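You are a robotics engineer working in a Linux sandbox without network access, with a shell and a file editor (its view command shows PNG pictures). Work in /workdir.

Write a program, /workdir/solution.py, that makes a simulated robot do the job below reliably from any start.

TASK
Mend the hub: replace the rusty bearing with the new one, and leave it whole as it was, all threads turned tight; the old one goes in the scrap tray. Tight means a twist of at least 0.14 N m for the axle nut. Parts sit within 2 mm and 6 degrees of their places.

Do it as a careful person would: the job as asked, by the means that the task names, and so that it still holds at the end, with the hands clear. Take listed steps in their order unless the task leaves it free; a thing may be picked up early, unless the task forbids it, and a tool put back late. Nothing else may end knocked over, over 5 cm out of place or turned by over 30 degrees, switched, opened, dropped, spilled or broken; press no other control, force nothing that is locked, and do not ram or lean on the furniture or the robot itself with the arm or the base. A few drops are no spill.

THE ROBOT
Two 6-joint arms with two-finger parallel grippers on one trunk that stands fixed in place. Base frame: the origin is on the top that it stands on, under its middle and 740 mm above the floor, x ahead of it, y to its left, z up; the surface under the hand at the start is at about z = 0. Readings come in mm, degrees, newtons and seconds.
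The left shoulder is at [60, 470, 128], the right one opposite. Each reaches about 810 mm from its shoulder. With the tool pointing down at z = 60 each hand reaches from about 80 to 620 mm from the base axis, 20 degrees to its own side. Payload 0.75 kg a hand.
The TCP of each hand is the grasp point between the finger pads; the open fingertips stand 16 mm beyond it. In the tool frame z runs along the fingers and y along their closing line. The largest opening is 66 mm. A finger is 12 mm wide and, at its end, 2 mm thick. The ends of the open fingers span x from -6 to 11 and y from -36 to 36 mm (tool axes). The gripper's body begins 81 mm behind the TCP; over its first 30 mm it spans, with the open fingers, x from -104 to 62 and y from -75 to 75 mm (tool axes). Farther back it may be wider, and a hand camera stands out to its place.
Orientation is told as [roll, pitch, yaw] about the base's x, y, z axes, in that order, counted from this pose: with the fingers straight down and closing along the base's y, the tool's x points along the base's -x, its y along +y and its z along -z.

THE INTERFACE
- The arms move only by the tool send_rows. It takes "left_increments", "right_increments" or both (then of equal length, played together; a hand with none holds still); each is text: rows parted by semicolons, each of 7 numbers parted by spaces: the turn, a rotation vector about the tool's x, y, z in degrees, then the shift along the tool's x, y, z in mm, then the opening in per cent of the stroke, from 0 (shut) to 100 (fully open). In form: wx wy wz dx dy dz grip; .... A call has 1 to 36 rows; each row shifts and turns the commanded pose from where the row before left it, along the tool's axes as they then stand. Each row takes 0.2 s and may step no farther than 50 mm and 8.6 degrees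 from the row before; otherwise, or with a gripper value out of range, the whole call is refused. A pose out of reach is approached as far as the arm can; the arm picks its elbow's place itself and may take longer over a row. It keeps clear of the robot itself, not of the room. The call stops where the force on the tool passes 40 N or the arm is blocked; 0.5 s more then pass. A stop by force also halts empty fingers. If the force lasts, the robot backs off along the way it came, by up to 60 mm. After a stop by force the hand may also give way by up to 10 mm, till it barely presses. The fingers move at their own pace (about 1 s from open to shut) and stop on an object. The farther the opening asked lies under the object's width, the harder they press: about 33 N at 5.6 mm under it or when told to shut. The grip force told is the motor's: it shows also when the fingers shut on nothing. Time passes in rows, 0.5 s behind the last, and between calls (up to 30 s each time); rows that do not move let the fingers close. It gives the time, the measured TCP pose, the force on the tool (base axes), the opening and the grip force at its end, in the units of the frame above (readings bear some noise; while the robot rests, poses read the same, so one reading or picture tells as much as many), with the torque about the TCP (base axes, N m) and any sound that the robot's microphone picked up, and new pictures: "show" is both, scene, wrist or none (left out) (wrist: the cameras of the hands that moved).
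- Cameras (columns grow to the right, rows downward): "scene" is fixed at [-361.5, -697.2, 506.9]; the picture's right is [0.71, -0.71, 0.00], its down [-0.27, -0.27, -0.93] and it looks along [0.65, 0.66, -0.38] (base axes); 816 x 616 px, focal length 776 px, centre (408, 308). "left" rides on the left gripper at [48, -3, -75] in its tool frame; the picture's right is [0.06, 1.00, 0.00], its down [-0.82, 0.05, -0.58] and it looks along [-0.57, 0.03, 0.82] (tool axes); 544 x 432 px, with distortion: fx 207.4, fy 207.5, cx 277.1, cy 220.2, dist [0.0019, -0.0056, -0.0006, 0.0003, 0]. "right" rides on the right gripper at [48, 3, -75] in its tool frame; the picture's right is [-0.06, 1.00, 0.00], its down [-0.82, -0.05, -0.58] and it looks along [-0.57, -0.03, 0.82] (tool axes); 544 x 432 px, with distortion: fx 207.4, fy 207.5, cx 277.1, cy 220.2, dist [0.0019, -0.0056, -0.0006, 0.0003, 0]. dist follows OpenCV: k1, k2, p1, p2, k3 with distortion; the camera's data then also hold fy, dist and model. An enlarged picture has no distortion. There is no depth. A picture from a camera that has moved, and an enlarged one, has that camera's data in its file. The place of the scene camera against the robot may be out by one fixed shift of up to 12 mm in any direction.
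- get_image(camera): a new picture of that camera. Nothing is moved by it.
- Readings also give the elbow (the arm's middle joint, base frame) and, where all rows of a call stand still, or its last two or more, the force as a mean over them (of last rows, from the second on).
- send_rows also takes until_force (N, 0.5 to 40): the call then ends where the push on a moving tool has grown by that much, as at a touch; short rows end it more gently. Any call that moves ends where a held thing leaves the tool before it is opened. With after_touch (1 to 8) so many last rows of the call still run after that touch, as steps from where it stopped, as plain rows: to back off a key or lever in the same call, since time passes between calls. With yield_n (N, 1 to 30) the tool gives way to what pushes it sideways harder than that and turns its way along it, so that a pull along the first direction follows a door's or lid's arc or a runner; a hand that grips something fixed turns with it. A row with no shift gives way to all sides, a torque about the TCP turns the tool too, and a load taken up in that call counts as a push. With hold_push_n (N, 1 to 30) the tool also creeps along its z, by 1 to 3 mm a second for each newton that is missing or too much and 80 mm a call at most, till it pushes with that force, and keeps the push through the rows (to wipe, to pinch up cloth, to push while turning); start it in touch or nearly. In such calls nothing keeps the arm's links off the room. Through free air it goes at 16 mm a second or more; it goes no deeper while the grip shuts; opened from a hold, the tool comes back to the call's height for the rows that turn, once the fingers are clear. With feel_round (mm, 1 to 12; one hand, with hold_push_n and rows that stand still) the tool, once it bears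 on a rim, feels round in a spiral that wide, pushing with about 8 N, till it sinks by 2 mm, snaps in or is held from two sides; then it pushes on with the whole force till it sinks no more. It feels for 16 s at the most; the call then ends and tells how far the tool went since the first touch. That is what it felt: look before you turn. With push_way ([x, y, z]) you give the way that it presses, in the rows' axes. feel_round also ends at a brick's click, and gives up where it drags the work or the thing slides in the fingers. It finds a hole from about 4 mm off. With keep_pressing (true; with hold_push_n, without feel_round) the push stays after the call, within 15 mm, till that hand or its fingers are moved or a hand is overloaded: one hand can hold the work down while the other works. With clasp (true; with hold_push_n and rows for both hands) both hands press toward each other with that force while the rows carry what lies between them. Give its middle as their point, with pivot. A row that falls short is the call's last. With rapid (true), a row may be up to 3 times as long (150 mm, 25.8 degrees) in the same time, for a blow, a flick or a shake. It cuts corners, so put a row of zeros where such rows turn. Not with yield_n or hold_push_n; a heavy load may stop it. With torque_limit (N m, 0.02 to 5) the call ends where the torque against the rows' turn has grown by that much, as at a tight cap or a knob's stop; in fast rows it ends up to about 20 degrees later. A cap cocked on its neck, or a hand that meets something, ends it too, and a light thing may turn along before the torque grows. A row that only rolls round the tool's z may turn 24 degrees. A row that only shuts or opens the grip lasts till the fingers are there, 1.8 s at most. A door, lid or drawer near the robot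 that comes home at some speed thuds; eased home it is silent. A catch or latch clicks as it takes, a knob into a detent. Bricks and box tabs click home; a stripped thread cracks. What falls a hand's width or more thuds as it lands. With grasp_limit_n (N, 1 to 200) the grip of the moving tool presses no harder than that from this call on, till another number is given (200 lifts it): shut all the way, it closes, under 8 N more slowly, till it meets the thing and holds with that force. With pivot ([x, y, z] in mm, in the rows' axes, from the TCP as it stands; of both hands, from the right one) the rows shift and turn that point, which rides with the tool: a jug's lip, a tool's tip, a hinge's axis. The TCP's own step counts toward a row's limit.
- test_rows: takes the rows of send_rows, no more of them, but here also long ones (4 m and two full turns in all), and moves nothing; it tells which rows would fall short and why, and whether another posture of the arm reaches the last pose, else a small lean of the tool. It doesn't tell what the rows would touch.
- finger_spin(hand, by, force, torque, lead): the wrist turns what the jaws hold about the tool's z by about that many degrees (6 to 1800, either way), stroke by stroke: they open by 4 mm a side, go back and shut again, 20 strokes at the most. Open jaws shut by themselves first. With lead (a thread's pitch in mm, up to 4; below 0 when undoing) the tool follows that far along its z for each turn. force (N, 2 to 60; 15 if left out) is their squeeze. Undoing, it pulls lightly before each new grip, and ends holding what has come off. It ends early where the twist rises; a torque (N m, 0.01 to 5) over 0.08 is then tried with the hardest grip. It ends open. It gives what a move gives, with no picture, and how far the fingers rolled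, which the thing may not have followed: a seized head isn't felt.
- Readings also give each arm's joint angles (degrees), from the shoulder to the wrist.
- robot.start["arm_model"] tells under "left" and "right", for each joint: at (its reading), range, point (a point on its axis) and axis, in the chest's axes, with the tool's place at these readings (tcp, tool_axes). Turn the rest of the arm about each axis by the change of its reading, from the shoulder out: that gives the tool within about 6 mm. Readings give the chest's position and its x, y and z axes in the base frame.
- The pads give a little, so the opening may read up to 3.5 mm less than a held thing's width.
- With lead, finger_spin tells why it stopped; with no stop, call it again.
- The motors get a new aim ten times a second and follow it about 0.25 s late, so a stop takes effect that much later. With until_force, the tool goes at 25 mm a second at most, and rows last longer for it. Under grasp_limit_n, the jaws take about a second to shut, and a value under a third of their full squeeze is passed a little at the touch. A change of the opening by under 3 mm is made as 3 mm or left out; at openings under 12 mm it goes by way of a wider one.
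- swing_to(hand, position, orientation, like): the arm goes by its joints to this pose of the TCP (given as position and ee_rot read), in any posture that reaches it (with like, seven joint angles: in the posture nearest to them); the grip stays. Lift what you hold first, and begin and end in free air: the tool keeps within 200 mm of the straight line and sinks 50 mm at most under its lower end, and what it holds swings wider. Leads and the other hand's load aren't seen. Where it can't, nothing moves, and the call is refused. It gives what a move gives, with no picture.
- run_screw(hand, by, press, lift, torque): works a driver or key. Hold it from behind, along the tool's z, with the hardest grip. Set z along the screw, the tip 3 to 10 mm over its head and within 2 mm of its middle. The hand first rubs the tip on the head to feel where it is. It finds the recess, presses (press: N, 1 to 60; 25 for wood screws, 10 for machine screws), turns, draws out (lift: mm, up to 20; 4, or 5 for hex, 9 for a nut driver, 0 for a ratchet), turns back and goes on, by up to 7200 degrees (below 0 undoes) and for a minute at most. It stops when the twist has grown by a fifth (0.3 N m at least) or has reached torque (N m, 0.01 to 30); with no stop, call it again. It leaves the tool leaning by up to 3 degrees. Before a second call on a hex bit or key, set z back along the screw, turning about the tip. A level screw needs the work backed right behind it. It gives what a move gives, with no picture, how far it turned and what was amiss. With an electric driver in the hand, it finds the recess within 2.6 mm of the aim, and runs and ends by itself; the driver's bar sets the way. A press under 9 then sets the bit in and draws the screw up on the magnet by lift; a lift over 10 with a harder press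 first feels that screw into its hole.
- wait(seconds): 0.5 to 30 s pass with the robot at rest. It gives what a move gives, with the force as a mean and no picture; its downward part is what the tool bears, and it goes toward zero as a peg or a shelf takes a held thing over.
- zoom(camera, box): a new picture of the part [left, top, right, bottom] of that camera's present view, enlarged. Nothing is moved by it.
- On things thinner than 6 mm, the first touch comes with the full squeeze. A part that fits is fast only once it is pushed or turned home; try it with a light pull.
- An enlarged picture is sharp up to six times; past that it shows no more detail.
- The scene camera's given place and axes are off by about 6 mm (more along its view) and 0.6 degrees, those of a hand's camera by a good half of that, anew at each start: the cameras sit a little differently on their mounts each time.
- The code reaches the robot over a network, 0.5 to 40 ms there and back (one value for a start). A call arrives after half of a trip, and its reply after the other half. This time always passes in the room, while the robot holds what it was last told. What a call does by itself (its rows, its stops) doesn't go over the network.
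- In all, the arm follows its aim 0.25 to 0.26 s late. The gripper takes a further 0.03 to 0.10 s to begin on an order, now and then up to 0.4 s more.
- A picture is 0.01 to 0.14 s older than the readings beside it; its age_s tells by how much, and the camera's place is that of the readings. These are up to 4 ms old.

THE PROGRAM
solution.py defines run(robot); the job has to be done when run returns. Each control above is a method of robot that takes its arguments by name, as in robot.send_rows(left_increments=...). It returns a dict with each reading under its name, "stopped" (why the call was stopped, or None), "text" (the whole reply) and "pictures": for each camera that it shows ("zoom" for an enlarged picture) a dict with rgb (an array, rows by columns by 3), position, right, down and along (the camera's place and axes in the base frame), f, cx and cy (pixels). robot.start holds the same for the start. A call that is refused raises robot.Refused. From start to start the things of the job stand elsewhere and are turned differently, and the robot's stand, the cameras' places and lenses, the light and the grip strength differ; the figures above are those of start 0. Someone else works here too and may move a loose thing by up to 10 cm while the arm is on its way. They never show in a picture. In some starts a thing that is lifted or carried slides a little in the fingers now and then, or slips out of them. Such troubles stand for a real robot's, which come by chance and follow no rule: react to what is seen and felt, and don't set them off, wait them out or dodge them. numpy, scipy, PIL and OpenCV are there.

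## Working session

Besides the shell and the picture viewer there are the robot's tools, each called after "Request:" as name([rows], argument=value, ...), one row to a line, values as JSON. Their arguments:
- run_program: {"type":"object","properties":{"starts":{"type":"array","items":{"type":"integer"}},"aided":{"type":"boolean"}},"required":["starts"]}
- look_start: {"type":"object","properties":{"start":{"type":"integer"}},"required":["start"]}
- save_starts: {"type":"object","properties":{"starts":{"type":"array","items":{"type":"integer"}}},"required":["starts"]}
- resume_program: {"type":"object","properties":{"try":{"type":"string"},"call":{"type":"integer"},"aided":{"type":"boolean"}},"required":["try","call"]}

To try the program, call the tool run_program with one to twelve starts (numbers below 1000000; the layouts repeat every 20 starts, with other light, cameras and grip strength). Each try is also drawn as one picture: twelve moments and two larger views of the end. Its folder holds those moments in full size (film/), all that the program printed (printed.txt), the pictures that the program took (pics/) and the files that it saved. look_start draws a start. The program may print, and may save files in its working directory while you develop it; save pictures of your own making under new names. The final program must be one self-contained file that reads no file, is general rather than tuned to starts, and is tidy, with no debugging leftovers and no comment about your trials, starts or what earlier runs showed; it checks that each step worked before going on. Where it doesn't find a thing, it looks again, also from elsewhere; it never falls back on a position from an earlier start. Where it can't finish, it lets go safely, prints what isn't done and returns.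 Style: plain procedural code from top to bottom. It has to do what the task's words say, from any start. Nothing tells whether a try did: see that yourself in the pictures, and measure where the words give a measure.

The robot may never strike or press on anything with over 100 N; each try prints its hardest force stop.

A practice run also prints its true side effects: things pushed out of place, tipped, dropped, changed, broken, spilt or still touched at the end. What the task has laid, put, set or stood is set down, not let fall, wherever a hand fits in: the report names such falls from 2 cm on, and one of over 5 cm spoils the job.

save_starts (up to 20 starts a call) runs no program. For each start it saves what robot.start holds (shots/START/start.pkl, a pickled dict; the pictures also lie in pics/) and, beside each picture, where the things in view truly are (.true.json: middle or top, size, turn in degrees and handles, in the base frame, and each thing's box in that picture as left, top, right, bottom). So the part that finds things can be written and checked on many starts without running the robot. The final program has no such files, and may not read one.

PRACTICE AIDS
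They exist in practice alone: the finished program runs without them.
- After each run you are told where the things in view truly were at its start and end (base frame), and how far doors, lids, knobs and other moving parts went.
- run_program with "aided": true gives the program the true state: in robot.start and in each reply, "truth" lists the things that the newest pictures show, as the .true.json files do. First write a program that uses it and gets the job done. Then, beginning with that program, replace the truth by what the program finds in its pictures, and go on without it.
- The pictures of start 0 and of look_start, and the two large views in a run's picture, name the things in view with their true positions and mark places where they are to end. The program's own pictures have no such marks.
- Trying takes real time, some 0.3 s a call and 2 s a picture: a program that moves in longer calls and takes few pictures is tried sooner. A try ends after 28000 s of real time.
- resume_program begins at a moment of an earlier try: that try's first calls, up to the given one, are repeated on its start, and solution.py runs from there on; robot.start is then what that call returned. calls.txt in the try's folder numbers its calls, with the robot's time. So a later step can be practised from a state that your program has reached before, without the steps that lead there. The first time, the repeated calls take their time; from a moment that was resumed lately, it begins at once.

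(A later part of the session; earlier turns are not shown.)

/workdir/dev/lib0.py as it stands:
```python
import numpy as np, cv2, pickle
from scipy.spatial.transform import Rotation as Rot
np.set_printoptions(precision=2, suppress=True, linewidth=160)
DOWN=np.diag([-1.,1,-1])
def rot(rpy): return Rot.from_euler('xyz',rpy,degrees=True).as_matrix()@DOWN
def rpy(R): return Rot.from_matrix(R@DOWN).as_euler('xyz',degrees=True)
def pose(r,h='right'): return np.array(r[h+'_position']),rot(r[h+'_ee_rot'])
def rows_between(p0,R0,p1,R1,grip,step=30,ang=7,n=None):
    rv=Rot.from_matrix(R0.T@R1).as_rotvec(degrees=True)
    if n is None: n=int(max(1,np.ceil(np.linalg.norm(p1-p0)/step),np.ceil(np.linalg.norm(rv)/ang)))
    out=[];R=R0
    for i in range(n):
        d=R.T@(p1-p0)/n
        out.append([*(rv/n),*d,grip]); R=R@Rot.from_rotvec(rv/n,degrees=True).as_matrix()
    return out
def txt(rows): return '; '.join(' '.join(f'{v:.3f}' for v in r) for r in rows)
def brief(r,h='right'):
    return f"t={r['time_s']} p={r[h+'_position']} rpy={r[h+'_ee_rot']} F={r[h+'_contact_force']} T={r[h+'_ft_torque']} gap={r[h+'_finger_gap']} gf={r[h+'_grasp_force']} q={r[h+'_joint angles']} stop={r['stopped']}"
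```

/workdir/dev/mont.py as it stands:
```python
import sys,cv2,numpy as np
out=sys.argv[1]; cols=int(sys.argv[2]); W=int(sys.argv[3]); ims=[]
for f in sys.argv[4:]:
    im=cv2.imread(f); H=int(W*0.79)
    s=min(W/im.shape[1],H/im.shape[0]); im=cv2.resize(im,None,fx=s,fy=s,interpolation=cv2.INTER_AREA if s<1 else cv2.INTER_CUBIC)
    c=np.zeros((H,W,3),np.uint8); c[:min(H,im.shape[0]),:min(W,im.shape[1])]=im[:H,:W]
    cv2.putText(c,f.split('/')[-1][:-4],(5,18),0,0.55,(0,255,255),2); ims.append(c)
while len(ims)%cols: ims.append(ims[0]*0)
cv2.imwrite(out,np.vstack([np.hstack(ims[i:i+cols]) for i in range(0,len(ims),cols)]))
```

View /workdir/dev/a.png

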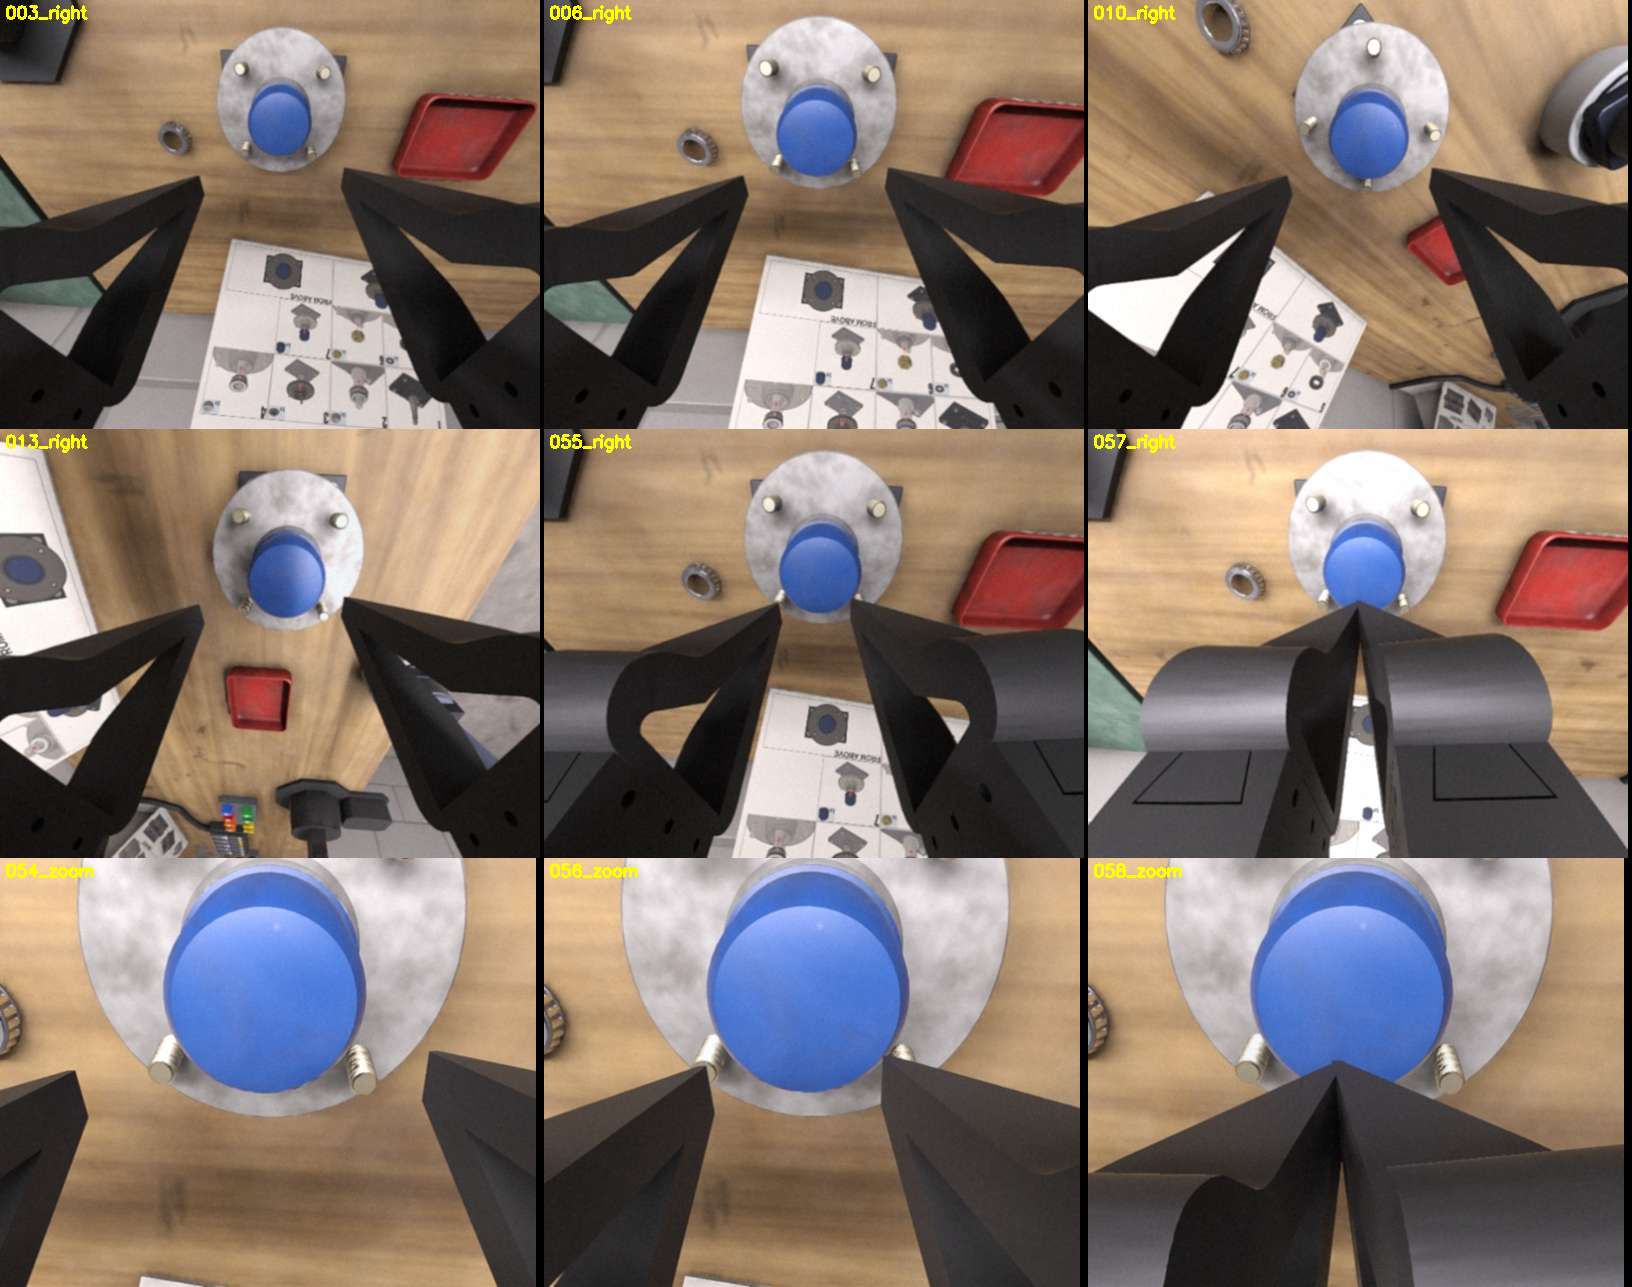

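```bash
cd /workdir; cat > dev/vis0.py <<'E'
import numpy as np, cv2, json, pickle
from scipy.spatial.transform import Rotation as Rot
from scipy.optimize import least_squares
from scipy.ndimage import map_coordinates, gaussian_filter
np.set_printoptions(precision=2, suppress=True, linewidth=160)
def load(path):
    d=json.load(open(path+'.json')); d={k:(np.array(v) if isinstance(v,list) else v) for k,v in d.items()}
    d['rgb']=cv2.imread(path+'.png')[:,:,::-1].copy(); return d
def campose(pic):
    R=np.column_stack([pic['right'],pic['down'],pic['along']]); u,_,v=np.linalg.svd(R)
    return np.array(pic['position'],float),u@v
def proj(pic,P,cp=None):
    c,R=cp if cp is not None else campose(pic)
    q=(np.atleast_2d(P)-c)@R; x=q[:,0]/q[:,2]; y=q[:,1]/q[:,2]
    if 'dist' in pic:
        k1,k2,p1,p2,k3=pic['dist']; r2=x*x+y*y; s=1+k1*r2+k2*r2**2+k3*r2**3
        x,y=x*s+2*p1*x*y+p2*(r2+2*x*x), y*s+p1*(r2+2*y*y)+2*p2*x*y
    return np.column_stack([pic['f']*x+pic['cx']-.5,pic.get('fy',pic['f'])*y+pic['cy']-.5])
def ray(pic,uv,cp=None):
    c,R=cp if cp is not None else campose(pic)
    d=R@np.array([(uv[0]+.5-pic['cx'])/pic['f'],(uv[1]+.5-pic['cy'])/pic.get('fy',pic['f']),1]); return c,d/np.linalg.norm(d)
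def circle(c,r,n=90):
    a=np.arange(n)*2*np.pi/n
    return np.array(c)+np.column_stack([r*np.cos(a),r*np.sin(a),0*a])
def profile(pic,uv,axis_xy,cp=None):
    """(r,z) of a pixel on the vertical plane through the axis that faces the camera"""
    c,d=ray(pic,uv,cp); n=np.r_[np.array(axis_xy)-c[:2],0]; n/=np.linalg.norm(n)
    t=((np.r_[axis_xy,0]-c)@n)/(d@n); P=c+t*d; s=np.array([n[1],-n[0],0])
    return (P-np.r_[axis_xy,0])@s,P[2]
def rectify(pic,axis_xy,rr,zr,k=8,cp=None,grid=True):
    c,R=cp if cp is not None else campose(pic); n=np.r_[np.array(axis_xy)-c[:2],0]; n/=np.linalg.norm(n); s=np.array([n[1],-n[0],0])
    rs=np.arange(-rr,rr,1/k); zs=np.arange(zr[1],zr[0],-1/k); A,B=np.meshgrid(rs,zs)
    P=np.r_[axis_xy,0]+A.reshape(-1,1)*s+B.reshape(-1,1)*np.array([0,0,1.])
    uv=proj(pic,P,cp).reshape(*A.shape,2).astype(np.float32)
    im=cv2.remap(pic['rgb'][:,:,::-1],uv[...,0],uv[...,1],cv2.INTER_CUBIC).copy()
    if grid:
        ov=im.copy()
        for z in range(int(np.ceil(zr[0]/5)*5),int(zr[1]),5):
            y=int(round((zr[1]-z)*k)); cv2.line(ov,(0,y),(im.shape[1],y),(0,255,0),1); cv2.putText(im,str(z),(2,y-2),0,.45,(0,255,255),1)
        for r in range(-int(rr/5)*5,int(rr),5):
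            x=int(round((r+rr)*k)); cv2.line(ov,(x,0),(x,im.shape[0]),(0,255,0),1); cv2.putText(im,str(abs(r)),(x+1,12),0,.4,(0,255,255),1)
        im=cv2.addWeighted(im,.75,ov,.25,0)
    return im
E
cd dev; python3 -c "
from vis0 import *
p=load('../runs/002_start15/pics/009_zoom')
# flange extremes
print(profile(p,(139,272),(175,-150)),profile(p,(620,272),(175,-150)),profile(p,(383,63),(175,-150)))
cv2.imwrite('a.png',rectify(p,(175,-150),85,(0,140),8))
"
```

```text
(np.float64(-76.71496866316512), np.float64(59.82554872534797)) (np.float64(56.25526357210481), np.float64(64.82071080204537)) (np.float64(-9.79042516075452), np.float64(124.55356918712829))
```

View /workdir/dev/a.png

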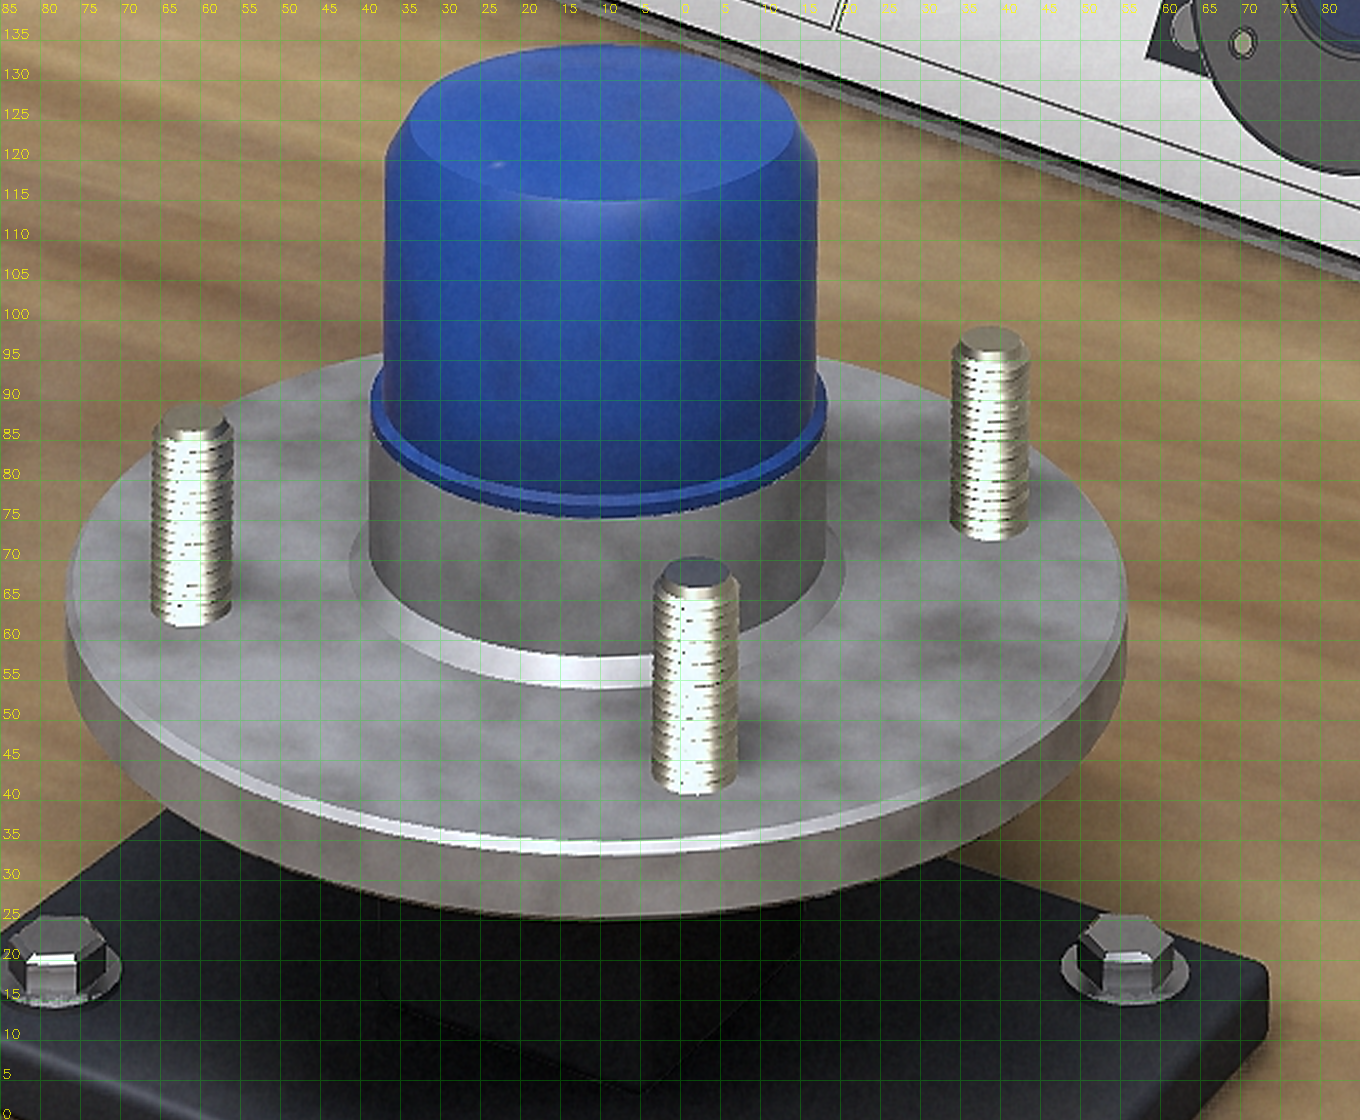

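```bash
cd /workdir/dev; cat >> vis0.py <<'E'

def hidden(c,P,solids):
    d=P-c; h=np.zeros(len(P),bool)
    for (x,y,r,z0,z1) in solids:
        o=c[:2]-(x,y); a=(d[:,:2]**2).sum(1); b=d[:,:2]@o; disc=b*b-a*(o@o-r*r)
        s=np.sqrt(np.maximum(disc,0)); t0=(-b-s)/a; t1=(-b+s)/a
        ta=(z0-c[2])/d[:,2]; tb=(z1-c[2])/d[:,2]
        lo=np.maximum(np.maximum(t0,np.minimum(ta,tb)),0); hi=np.minimum(np.minimum(t1,np.maximum(ta,tb)),1)
        h|=(disc>0)&(hi>lo)
    return h
def ring(r,z,x=0,y=0,n=None):
    n=n or int(max(24,r*3)); a=np.arange(n)*2*np.pi/n
    return np.column_stack([x+r*np.cos(a),y+r*np.sin(a),z+0*a,-np.sin(a),np.cos(a),0*a])
def find_edges(img,uv,nrm,reach):
    s=np.arange(-reach-1,reach+1.01,.5); q=uv[:,None,:]+s[None,:,None]*nrm[:,None,:]
    t=np.column_stack([-nrm[:,1],nrm[:,0]])[:,None,:]
    prof=sum(cv2.remap(img,(q+k*t)[...,0].astype(np.float32),(q+k*t)[...,1].astype(np.float32),cv2.INTER_LINEAR,borderMode=cv2.BORDER_REPLICATE) for k in(-1.5,0,1.5))/3
    g=np.linalg.norm(prof[:,2:]-prof[:,:-2],axis=2); s=s[1:-1]
    peak=(g[:,1:-1]>=g[:,2:])&(g[:,1:-1]>g[:,:-2])
    k=np.argmax(peak*g[:,1:-1]*np.exp(-.5*(s[1:-1]/reach)**2),axis=1)+1; i=np.arange(len(uv))
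    a,b,c=g[i,k-1],g[i,k],g[i,k+1]
    return s[k]+.25*(a-c)/np.minimum(a-2*b+c,-1e-6), b*peak.any(1)
def overlay(pic,Ps,cp=None,scale=2,col=(0,255,0)):
    im=cv2.resize(pic['rgb'][:,:,::-1],None,fx=scale,fy=scale,interpolation=cv2.INTER_CUBIC)
    for u,v in (proj(pic,Ps[:,:3],cp)+.5)*scale-.5:
        if abs(u)<5000 and abs(v)<5000: cv2.circle(im,(int(round(u*4)),int(round(v*4))),4,col,-1,cv2.LINE_AA,2)
    return im
def fit_cam(pic,M,solids,cp,reaches=(12,8,5,3,2,2),mask=None):
    """camera pose in model frame"""
    img=cv2.GaussianBlur(pic['rgb'].astype(np.float32),(0,0),.7); H,W=img.shape[:2]
    c,R=cp; piv=M[:,:3].mean(0)
    for reach in reaches:
        m=M[~hidden(c,M[:,:3],solids)]; uv=proj(pic,m[:,:3],(c,R))
        ok=(uv[:,0]>3)&(uv[:,0]<W-4)&(uv[:,1]>3)&(uv[:,1]<H-4)
        if mask is not None: ok&=mask(uv)
        m=m[ok];uv=uv[ok]
        t=proj(pic,m[:,:3]+.1*m[:,3:],(c,R))-uv; t/=np.linalg.norm(t,axis=1)[:,None]; n=np.column_stack([-t[:,1],t[:,0]])
        off,st=find_edges(img,uv,n,reach); w=np.clip(st/12,0,1); tgt=uv+off[:,None]*n
        def upd(x):
            dR=Rot.from_rotvec(x[3:],degrees=True).as_matrix(); return piv+dR@(c-piv)+x[:3],dR@R
        def res(x): return np.r_[w*((proj(pic,m[:,:3],upd(x))-tgt)*n).sum(1),x[:3]*.05,x[3:]*.1,x[5]*3]
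        s=least_squares(res,np.zeros(6),loss='cauchy',f_scale=max(.3,reach/6)); c,R=upd(s.x)
    e=np.abs(((proj(pic,m[:,:3],(c,R))-tgt)*n).sum(1))
    return (c,R),m,np.mean((e<.6)&(w>.5))
E
cat > t1.py <<'E'
from vis0 import *
log=pickle.load(open('../runs/003_start15/log.pkl','rb'))
hub=np.array([175,-150,0.])
M=np.vstack([ring(66,61),ring(24,119)]); solids=[(0,0,26.5,81,114),(0,0,23.5,81,118.8),(0,0,64,53,60)]
ims=[]
for r in log[:8]:
    pic=r['pictures']['right']; c0,R0=campose(pic); c=c0-hub
    im=pic['rgb'].astype(float); blue=(im[...,2]>1.5*im[...,0])&(im[...,2]>80)
    n,l,st,ce=cv2.connectedComponentsWithStats(blue.astype(np.uint8)); k=1+np.argmax(st[1:,4])
    _,d=ray(pic,ce[k]); e=np.array([0,0,112])-c; e/=np.linalg.norm(e)
    R=Rot.align_vectors([e],[d])[0].as_matrix()@R0
    cp,m,q=fit_cam(pic,M,solids,(c,R))
    dR=cp[1]@R0.T
    tcp=np.array(r['right_position']); true=cp[0]+hub+dR@(tcp-c0)
    print(tcp,r['right_ee_rot'],'err',true-tcp,Rot.from_matrix(dR).as_rotvec(degrees=True),q)
    ims.append(overlay(pic,m,cp,3)[:650,520:1120])
cv2.imwrite('a.png',np.vstack([np.hstack(ims[:3]),np.hstack(ims[3:6])]))
E
python3 t1.py
```

```text
[ 175.7 -153.3  226.9] [-0.9, -0.2, 0.3] err [6.98 4.16 1.15] [-1.21 -1.88  0.14] 0.9222222222222223
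[ 176.7 -150.8  181.7] [-0.2, -0.5, 0.3] err [6.53 4.89 0.9 ] [-1.17 -1.87  0.44] 0.9037037037037037
[ 175.9 -151.7  220.2] [-1.6, 0.0, 0.2] err [6.9  4.84 0.26] [-1.14 -1.89  0.26] 0.9185185185185185
[ 176.6 -149.8  181.6] [-0.4, -0.3, 44.7] err [4.87 6.94 0.53] [-1.54 -2.17 -0.11] 0.8740740740740741
[ 176.6 -150.5  180.5] [-0.5, 0.3, 89.7] err [1.49 6.78 0.09] [-1.61 -2.67 -0.53] 0.8888888888888888
[ 176.6 -150.6  179.5] [0.0, -0.7, -44.6] err [6.89 1.94 0.24] [-0.58 -1.97  0.92] 0.9074074074074074
[ 176.4 -150.3  179.4] [-0.4, -0.5, -0.5] err [6.61 4.8  0.3 ] [-1.14 -1.86  0.5 ] 0.8925925925925926
[ 173.9 -152.6  175.9] [-1.2, -0.2, -0.2] err [6.63 4.93 0.43] [-1.12 -1.78  0.51] 0.8666666666666667
```

View /workdir/dev/a.png

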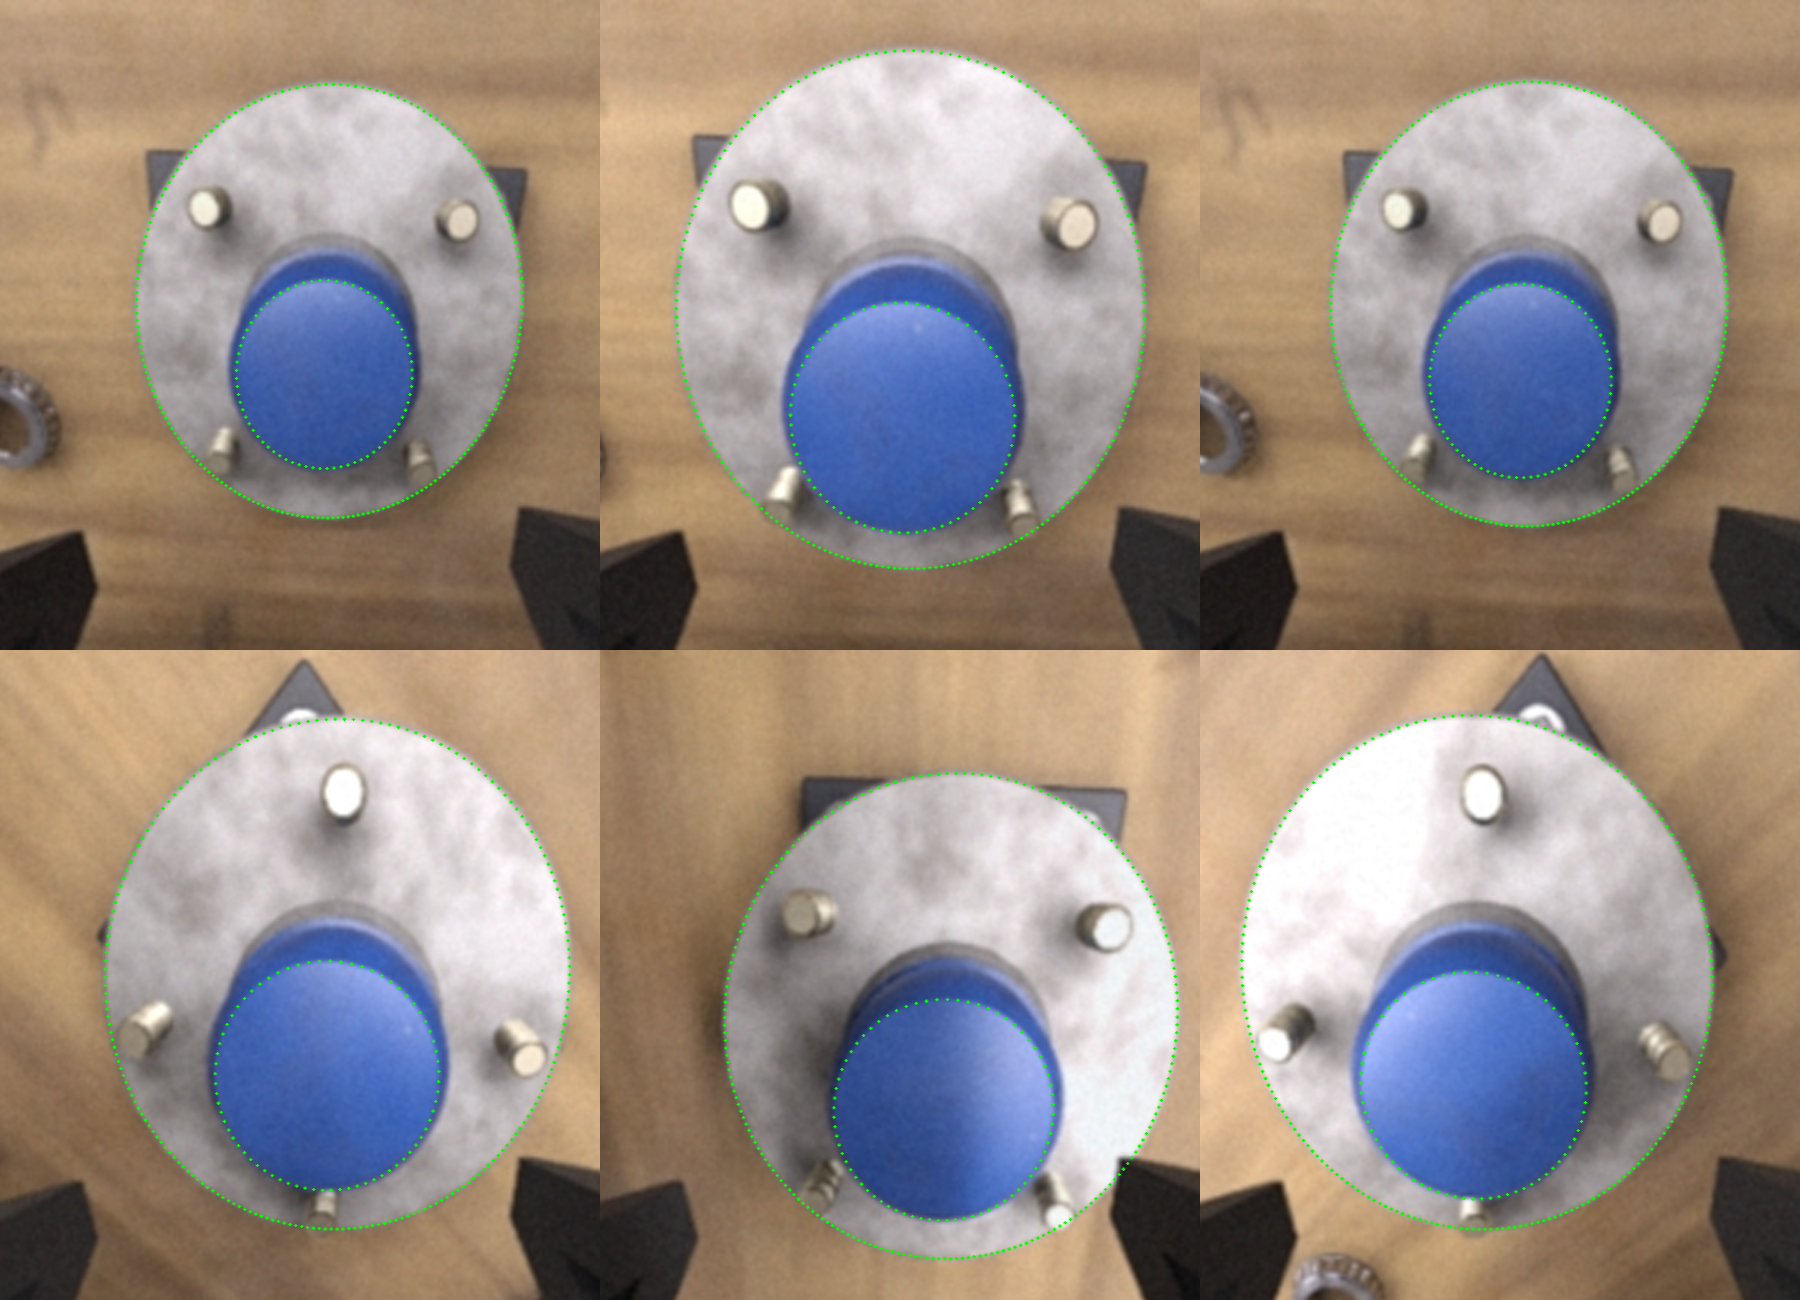

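```bash
cd /workdir; cat > dev/ex0.py <<'E'
from lib0 import *
from vis0 import *
S={}
def init(robot,state=None):
    S['robot']=robot; S['r']=robot.start; S['p'],S['R']=pose(robot.start); S['grip']=100
    S['dR']=np.eye(3); S['dp']=np.zeros(3); S['n']=0
    if state:
        S.update(pickle.load(open(state,'rb')))
def save(name):
    pickle.dump({k:v for k,v in S.items() if k not in('robot','r')},open(name,'wb')); print('saved',name,'at call',S['n'])
def call(f,**k):
    r=getattr(S['robot'],f)(**k); S['n']+=1
    if 'right_position' in r: S['r']=r
    return r
def send(p,R,grip=None,step=30,ang=7,n=None,still=0,**k):
    if grip is not None: S['grip']=grip
    rows=rows_between(S['p'],S['R'],p,R,S['grip'],step,ang,n)+[[0]*6+[S['grip']]]*still
    while len(rows)>36:
        call('send_rows',right_increments=txt(rows[:36])); rows=rows[36:]
    r=call('send_rows',right_increments=txt(rows),**k); S['p'],S['R']=np.array(p,float),R
    if r['stopped']: print('STOP',r['stopped']); S['p'],S['R']=pose(r)
    return r
def true():
    p,R=pose(S['r']); return p+S['dp'],S['dR']@R
def goto(p,yaw=0,tol=.5,it=12,R=None,**k):
    p=np.array(p,float)-S['dp']; R=S['dR'].T@(rot([0,0,yaw]) if R is None else R)
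    r=send(p,R,**k)
    for i in range(it):
        pm,Rm=pose(r); e=p-pm; w=Rot.from_matrix(R@Rm.T).as_rotvec(degrees=True)
        if np.abs(e).max()<tol and np.abs(w).max()<tol: break
        r=send(S['p']+.8*e,Rot.from_rotvec(.8*w,degrees=True).as_matrix()@S['R'])
    print('goto',i if it else '',true()[0],rpy(true()[1]),'cmd-meas',S['p']-pose(r)[0])
    return r
def grip(g,**k):
    r=send(S['p'],S['R'],grip=g,**k); print('grip',brief(r)); return r
def snap(cam='right'): return call('get_image',camera=cam)['pictures'][cam]
def zoom_at(P,size,cam='scene'):
    pic=S.get('scene') if cam=='scene' else snap(cam)
    if cam!='scene': P=np.array(P)-S['dp']
    u,v=proj(pic,np.array(P,float))[0]; h=size/2*pic['f']/((np.array(P)-pic['position'])@pic['along'])
    H,W=pic['rgb'].shape[:2]
    return call('zoom',camera=cam,box=[int(max(0,u-h*1.3)),int(max(0,v-h)),int(min(W,u+h*1.3)),int(min(H,v+h))])['pictures']['zoom']
def locate(hub,M,solids,blue=False):
    pic=snap(); c0,R0=campose(pic); tcp=pose(S['r'])[0]
    c=tcp+S['dp']+S['dR']@(c0-tcp)-hub; R=S['dR']@R0
    if blue:
        im=pic['rgb'].astype(float); b=(im[...,2]>1.5*im[...,0])&(im[...,2]>80)
        n,l,st,ce=cv2.connectedComponentsWithStats(b.astype(np.uint8)); k=1+np.argmax(st[1:,4])
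        _,d=ray(pic,ce[k],(c,R)); e=np.array([0,0,112])-c; e/=np.linalg.norm(e)
        R=Rot.align_vectors([e],[d])[0].as_matrix()@R
    cp,m,q=fit_cam(pic,M,solids,(c,R))
    S['dR']=cp[1]@R0.T; S['dp']=cp[0]+hub+S['dR']@(tcp-c0)-tcp+S.get('mount',np.zeros(3))
    print('locate',S['dp'],Rot.from_matrix(S['dR']).as_rotvec(degrees=True),round(q,2))
def tell(r=None):
    r=r or S['r']
    t=r.get('truth'); 
    if isinstance(t,dict): t=t['things']
    for x in t or []:
        if 'centre' in x and not any(s in x['name'] for s in('leaflet','push','rocker','fuse','tray')): print('   ',x['name'],x['centre'],x['size'],'yaw',x['yaw'],'tilt',x['tilt'],x['foot_top_z'],{k:v for k,v in x.items() if k not in('name','centre','size','yaw','tilt','foot_top_z','box')})
CAPM=np.vstack([ring(66,61),ring(24,119)]); CAPS=[(0,0,26.5,81,114),(0,0,23.5,81,118.8),(0,0,64,53,60)]
E
cat > solution.py <<'E'
import sys
sys.path.insert(0,'/workdir/dev')
from ex0 import *
def run(robot):
    init(robot); S['scene']=robot.start['pictures']['scene']
    hub=np.array([175,-150,0.])
    S['mount']=np.array([-3.3,-.6,0])
    goto(hub+[0,0,180],it=0); locate(hub,CAPM,CAPS,True)
    goto(hub+[0,0,150])
    for b in ([170,140,260,212],[305,140,395,212]): call('zoom',camera='right',box=b)
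    goto(hub+[0,0,104],step=10); snap(); zoom_at(hub+[0,0,100],120)
    grip(0,still=2); snap(); zoom_at(hub+[0,0,100],120)
    for i in range(14):
        r=send(S['p']+[0,0,4],S['R']); print(brief(r)); 
        if 'sound' in r['text']: print(r['text'])
    r=goto(hub+[0,0,175]); tell(call('get_image',camera='scene'))
    zoom_at(hub+[0,0,100],90)
    goto([260,-230,100],it=0); goto([260,-230,35],it=3)
    r=send(S['p']+[0,0,-25],S['R'],step=3,until_force=5); print(r['text'])
    grip(100); goto([260,-230,170],it=0)
    goto(hub+[0,0,170]); tell(call('get_image',camera='right')); 
    zoom_at(hub+[0,0,90],70,'right')
    zoom_at(hub+[0,0,95],70)
    save('s1.pkl')
E
```

```text
(no output)
```

Request:
run_program(starts=[15], aided=true)

```text
start 15: the program ran to its end; ended at 46 s after 64 calls; force stops 0; side effects: none; picture: runs/004_start15/film.png
truly, at the start (base frame, mm): new bearing middle [225.0, -296.0, 8.0], turned -104.0 degrees; trailer hub middle [175.0, -150.0, 67.0], turned -90.0 degrees; dust cap middle [175.0, -150.0, 100.0], turned -90.0 degrees; scrap tray top [205.0, 80.0, 4.0], turned -90.0 degrees; fuse holder middle [270.0, 595.0, 10.0], turned -90.0 degrees; pushrod middle [280.0, -690.0, 42.0], turned -90.0 degrees; leaflet middle [543.0, -41.0, 133.0], turned -99.0 degrees
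truly, at the end (base frame, mm): new bearing middle [225.0, -296.0, 8.0], turned -104.0 degrees; trailer hub middle [174.0, -151.0, 67.0], turned -88.0 degrees; small bearing middle [175.0, -150.0, 87.0], turned -90.0 degrees; thrust washer middle [175.0, -150.0, 96.0], turned -90.0 degrees; axle nut middle [175.0, -150.0, 105.0], turned -90.0 degrees; dust cap middle [259.0, -233.0, 19.0], turned -89.0 degrees; scrap tray top [205.0, 80.0, 4.0], turned -90.0 degrees; scrap tray middle [205.0, 80.0, 14.0], turned -90.0 degrees; fuse holder middle [270.0, 595.0, 10.0], turned -90.0 degrees; leaflet middle [543.0, -41.0, 133.0], turned -99.0 degrees
47.0, 87.0] {}
    small bearing [175.0, -150.0, 87.0] [38.0, 38.0, 15.0] yaw -90.0 tilt 0 [79.0, 94.0] {}
    thrust washer [175.0, -150.0, 96.0] [38.0, 38.0, 4.0] yaw -90.0 tilt 0 [94.0, 98.0] {}
    axle nut [175.0, -150.0, 105.0] [27.0, 31.0, 13.0] yaw -90.0 tilt 0 [98.0, 111.0] {}
    dust cap [176.0, -152.0, 170.0] [56.0, 56.0, 38.0] yaw -90.0 tilt 0 [150.0, 189.0] {}
goto  [ 260.3  -228.    103.31] [-0.01 -0.34 -0.25] cmd-meas [-0.3  -2.   -3.31]
goto 2 [ 260.1  -230.3    34.51] [ 0.18  0.06 -0.16] cmd-meas [-1.63 -1.46 -2.18]
STOP stopped in row 7 (right hand): the force on the tool changed by as much as was asked; the commanded pose now lies on the row's line, as far along as the tool got
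time_s: 35.4
left_position: [300.1, 470.0, 312.4]
left_ee_rot: [-0.1, 0.9, -0.2]
left_contact_force: [-0.9, 0.0, -0.4]
left_ft_torque: [0.05, -0.03, 0.03]
left_finger_gap: 65.9
left_grasp_force: 0.1
left_joint angles: [0.0, -19.8, 0.0, 94.0, 0.1, 106.7, -0.3]
left_elbow: [15.1, 469.9, 429.9]
right_position: [257.8, -234.7, 22.8]
right_ee_rot: [1.4, 2.0, -0.4]
right_contact_force: [0.6, 0.4, -0.5]
right_ft_torque: [0.26, -0.09, 0.02]
right_finger_gap: 54.4
right_grasp_force: 30.8
right_joint angles: [48.4, 4.8, 0.0, 127.0, 3.3, 48.5, 46.6]
right_elbow: [115.8, -407.0, 421.9]
right joints allow a turn about the tool's z of: [120.0, -220.0]
chest position: [0.0, 0.0, 128.0]
chest axes: [[1.0, 0.0, 0.0], [0.0, 1.0, 0.0], [0.0, 0.0, 1.0]]
stopped in row 7 (right hand): the force on the tool changed by as much as was asked; the commanded pose now lies on the row's line, as far along as the tool got
grip t=36.4 p=[258.4, -237.7, 22.8] rpy=[1.0, 2.1, -0.6] F=[1.4, 0.7, -0.3] T=[0.26, 0.02, -0.05] gap=65.9 gf=0.0 q=[48.0, 4.7, 0.0, 127.0, 3.1, 49.0, 46.6] stop=None
goto  [ 259.4  -233.1   163.01] [-1.22  1.16 -0.19] cmd-meas [0.6  3.1  6.99]
goto 9 [ 174.9  -150.4   169.91] [ 0.08 -0.04  0.04] cmd-meas [1.44 0.78 4.3 ]
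    new bearing [225.0, -296.0, 8.0] [45.0, 45.0, 15.0] yaw -104.0 tilt 0 [0.0, 15.0] {}
    trailer hub [174.0, -151.0, 67.0] [132.0, 132.0, 40.0] yaw -88.0 tilt 0 [47.0, 87.0] {}
    small bearing [175.0, -150.0, 87.0] [38.0, 38.0, 15.0] yaw -90.0 tilt 0 [79.0, 94.0] {}
    thrust washer [175.0, -150.0, 96.0] [38.0, 38.0, 4.0] yaw -90.0 tilt 0 [94.0, 98.0] {}
    axle nut [175.0, -150.0, 105.0] [27.0, 31.0, 13.0] yaw -90.0 tilt 0 [98.0, 111.0] {}
    dust cap [259.0, -233.0, 19.0] [56.0, 56.0, 38.0] yaw -89.0 tilt 0 [0.0, 38.0] {}
saved s1.pkl at call 64
```

```bash
cd /workdir/runs/004_start15; head -24 printed.txt | cut -c1-150; cd pics; ls *.png | tr '\n' ' '; python3 /workdir/dev/mont.py /workdir/dev/a.png 3 600 $(ls *.png | grep -v ^000 | grep -E "zoom|right" | tail -n +2)
```

```text
goto  [ 177.  -153.8  179.1] [-0.6 -0.3  0. ] cmd-meas [-2.   3.8  0.9]
locate [3.   4.2  0.71] [-1.23 -1.83  0.36] 0.89
goto 1 [ 174.7  -149.6   150.01] [0.08 0.06 0.04] cmd-meas [-0.58 -0.96 -1.55]
goto 2 [ 175.4  -149.6   104.11] [ 0.18 -0.14 -0.16] cmd-meas [-2.81 -0.72 -1.9 ]
grip t=8.9 p=[172.1, -153.3, 103.1] rpy=[1.5, 1.8, -0.5] F=[0.0, -0.2, 2.4] T=[0.11, -0.08, 0.0] gap=54.4 gf=31.4 q=[69.2, 0.2, 0.0, 114.4, 2.4, 64.7,
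t=9.7 p=[171.8, -154.3, 103.2] rpy=[1.2, 1.9, -0.5] F=[-0.3, -2.3, -6.6] T=[0.48, -0.16, 0.0] gap=54.4 gf=30.8 q=[69.2, 0.2, 0.0, 114.4, 2.4, 65.0, 68
t=10.4 p=[171.6, -154.6, 106.3] rpy=[0.8, 2.0, -0.4] F=[-0.1, -0.7, -3.5] T=[0.21, -0.06, -0.01] gap=54.4 gf=30.5 q=[69.2, 0.1, 0.0, 113.8, 2.4, 66.0,
t=11.2 p=[171.5, -155.2, 108.3] rpy=[0.4, 2.2, -0.4] F=[1.7, 3.4, -5.0] T=[0.22, -0.02, 0.0] gap=54.4 gf=31.0 q=[69.2, 0.1, 0.0, 113.4, 2.4, 66.8, 68.
t=11.9 p=[170.3, -157.9, 110.0] rpy=[-0.4, 2.5, -0.4] F=[-0.2, 1.1, -4.2] T=[0.08, -0.04, 0.02] gap=54.4 gf=30.7 q=[69.2, 0.0, 0.0, 113.2, 2.4, 68.0, 
t=12.7 p=[170.2, -158.3, 113.1] rpy=[-0.5, 2.5, -0.4] F=[0.4, 0.1, -5.1] T=[0.1, 0.0, 0.07] gap=54.4 gf=30.9 q=[69.2, -0.2, 0.0, 112.9, 2.4, 68.7, 68.
t=13.4 p=[170.3, -157.7, 117.5] rpy=[-0.5, 2.5, -0.4] F=[-0.2, 0.1, -6.5] T=[0.12, 0.01, 0.07] gap=54.4 gf=30.8 q=[69.2, -0.4, 0.0, 112.2, 2.4, 69.6, 
t=14.2 p=[170.2, -157.9, 120.6] rpy=[-0.5, 2.5, -0.4] F=[1.8, 0.6, -5.8] T=[0.11, 0.04, 0.06] gap=54.4 gf=30.6 q=[69.2, -0.7, 0.0, 111.9, 2.4, 70.2, 6
t=14.9 p=[170.1, -157.7, 125.2] rpy=[-0.5, 2.6, -0.4] F=[0.7, 1.1, -5.0] T=[0.11, 0.03, 0.07] gap=54.4 gf=30.8 q=[69.2, -0.9, 0.0, 111.3, 2.4, 71.1, 6
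t=15.7 p=[170.4, -157.6, 129.0] rpy=[-0.4, 2.5, -0.4] F=[1.0, 0.4, -5.9] T=[0.12, 0.01, 0.09] gap=54.4 gf=31.2 q=[69.2, -1.2, 0.0, 110.9, 2.4, 71.7, 6
t=16.4 p=[170.1, -157.8, 133.0] rpy=[-0.5, 2.6, -0.4] F=[0.8, 0.2, -5.6] T=[0.12, 0.05, 0.05] gap=54.4 gf=30.5 q=[69.2, -1.5, 0.0, 110.3, 2.4, 72.5, 6
t=17.1 p=[170.1, -157.8, 136.8] rpy=[-0.5, 2.6, -0.5] F=[1.2, 0.7, -5.4] T=[0.14, -0.01, 0.07] gap=54.4 gf=31.1 q=[69.2, -1.7, 0.0, 109.9, 2.4, 73.2, 
t=17.9 p=[170.3, -157.2, 141.1] rpy=[-0.5, 2.6, -0.5] F=[1.4, -0.5, -5.3] T=[0.12, 0.02, 0.07] gap=54.4 gf=31.1 q=[69.2, -1.9, 0.0, 109.2, 2.4, 74.1, 
t=18.6 p=[170.0, -157.4, 145.2] rpy=[-0.5, 2.6, -0.4] F=[0.1, -0.3, -5.7] T=[0.13, 0.01, 0.05] gap=54.4 gf=30.4 q=[69.2, -2.1, 0.0, 108.6, 2.4, 74.9, 
t=19.4 p=[170.3, -156.7, 149.0] rpy=[-0.5, 2.6, -0.5] F=[0.4, -0.4, -4.5] T=[0.09, 0.05, 0.08] gap=54.4 gf=31.2 q=[69.2, -2.2, 0.0, 107.9, 2.4, 75.6, 
goto 11 [ 175.5  -150.2   173.41] [-0.22  0.06  0.04] cmd-meas [0.2  1.46 3.37]
    new bearing [225.0, -296.0, 8.0] [45.0, 45.0, 15.0] yaw -104.0 tilt 0 [0.0, 15.0] {}
    trailer hub [175.0, -151.0, 67.0] [132.0, 132.0, 40.0] yaw -90.0 tilt 0 [47.0, 87.0] {}
    small bearing [175.0, -150.0, 87.0] [38.0, 38.0, 15.0] yaw -90.0 tilt 0 [79.0, 94.0] {}
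    thrust washer [175.0, -150.0, 96.0] [38.0, 38.0, 4.0] yaw -90.0 tilt 0 [94.0, 98.0] {}
000_left.png 000_right.png 000_scene.png 002_right.png 005_zoom.png 006_zoom.png 011_right.png 012_zoom.png 014_right.png 015_zoom.png 047_scene.png 048_zoom.png 069_right.png 070_right.png 071_zoom.png 072_zoom.png 
```

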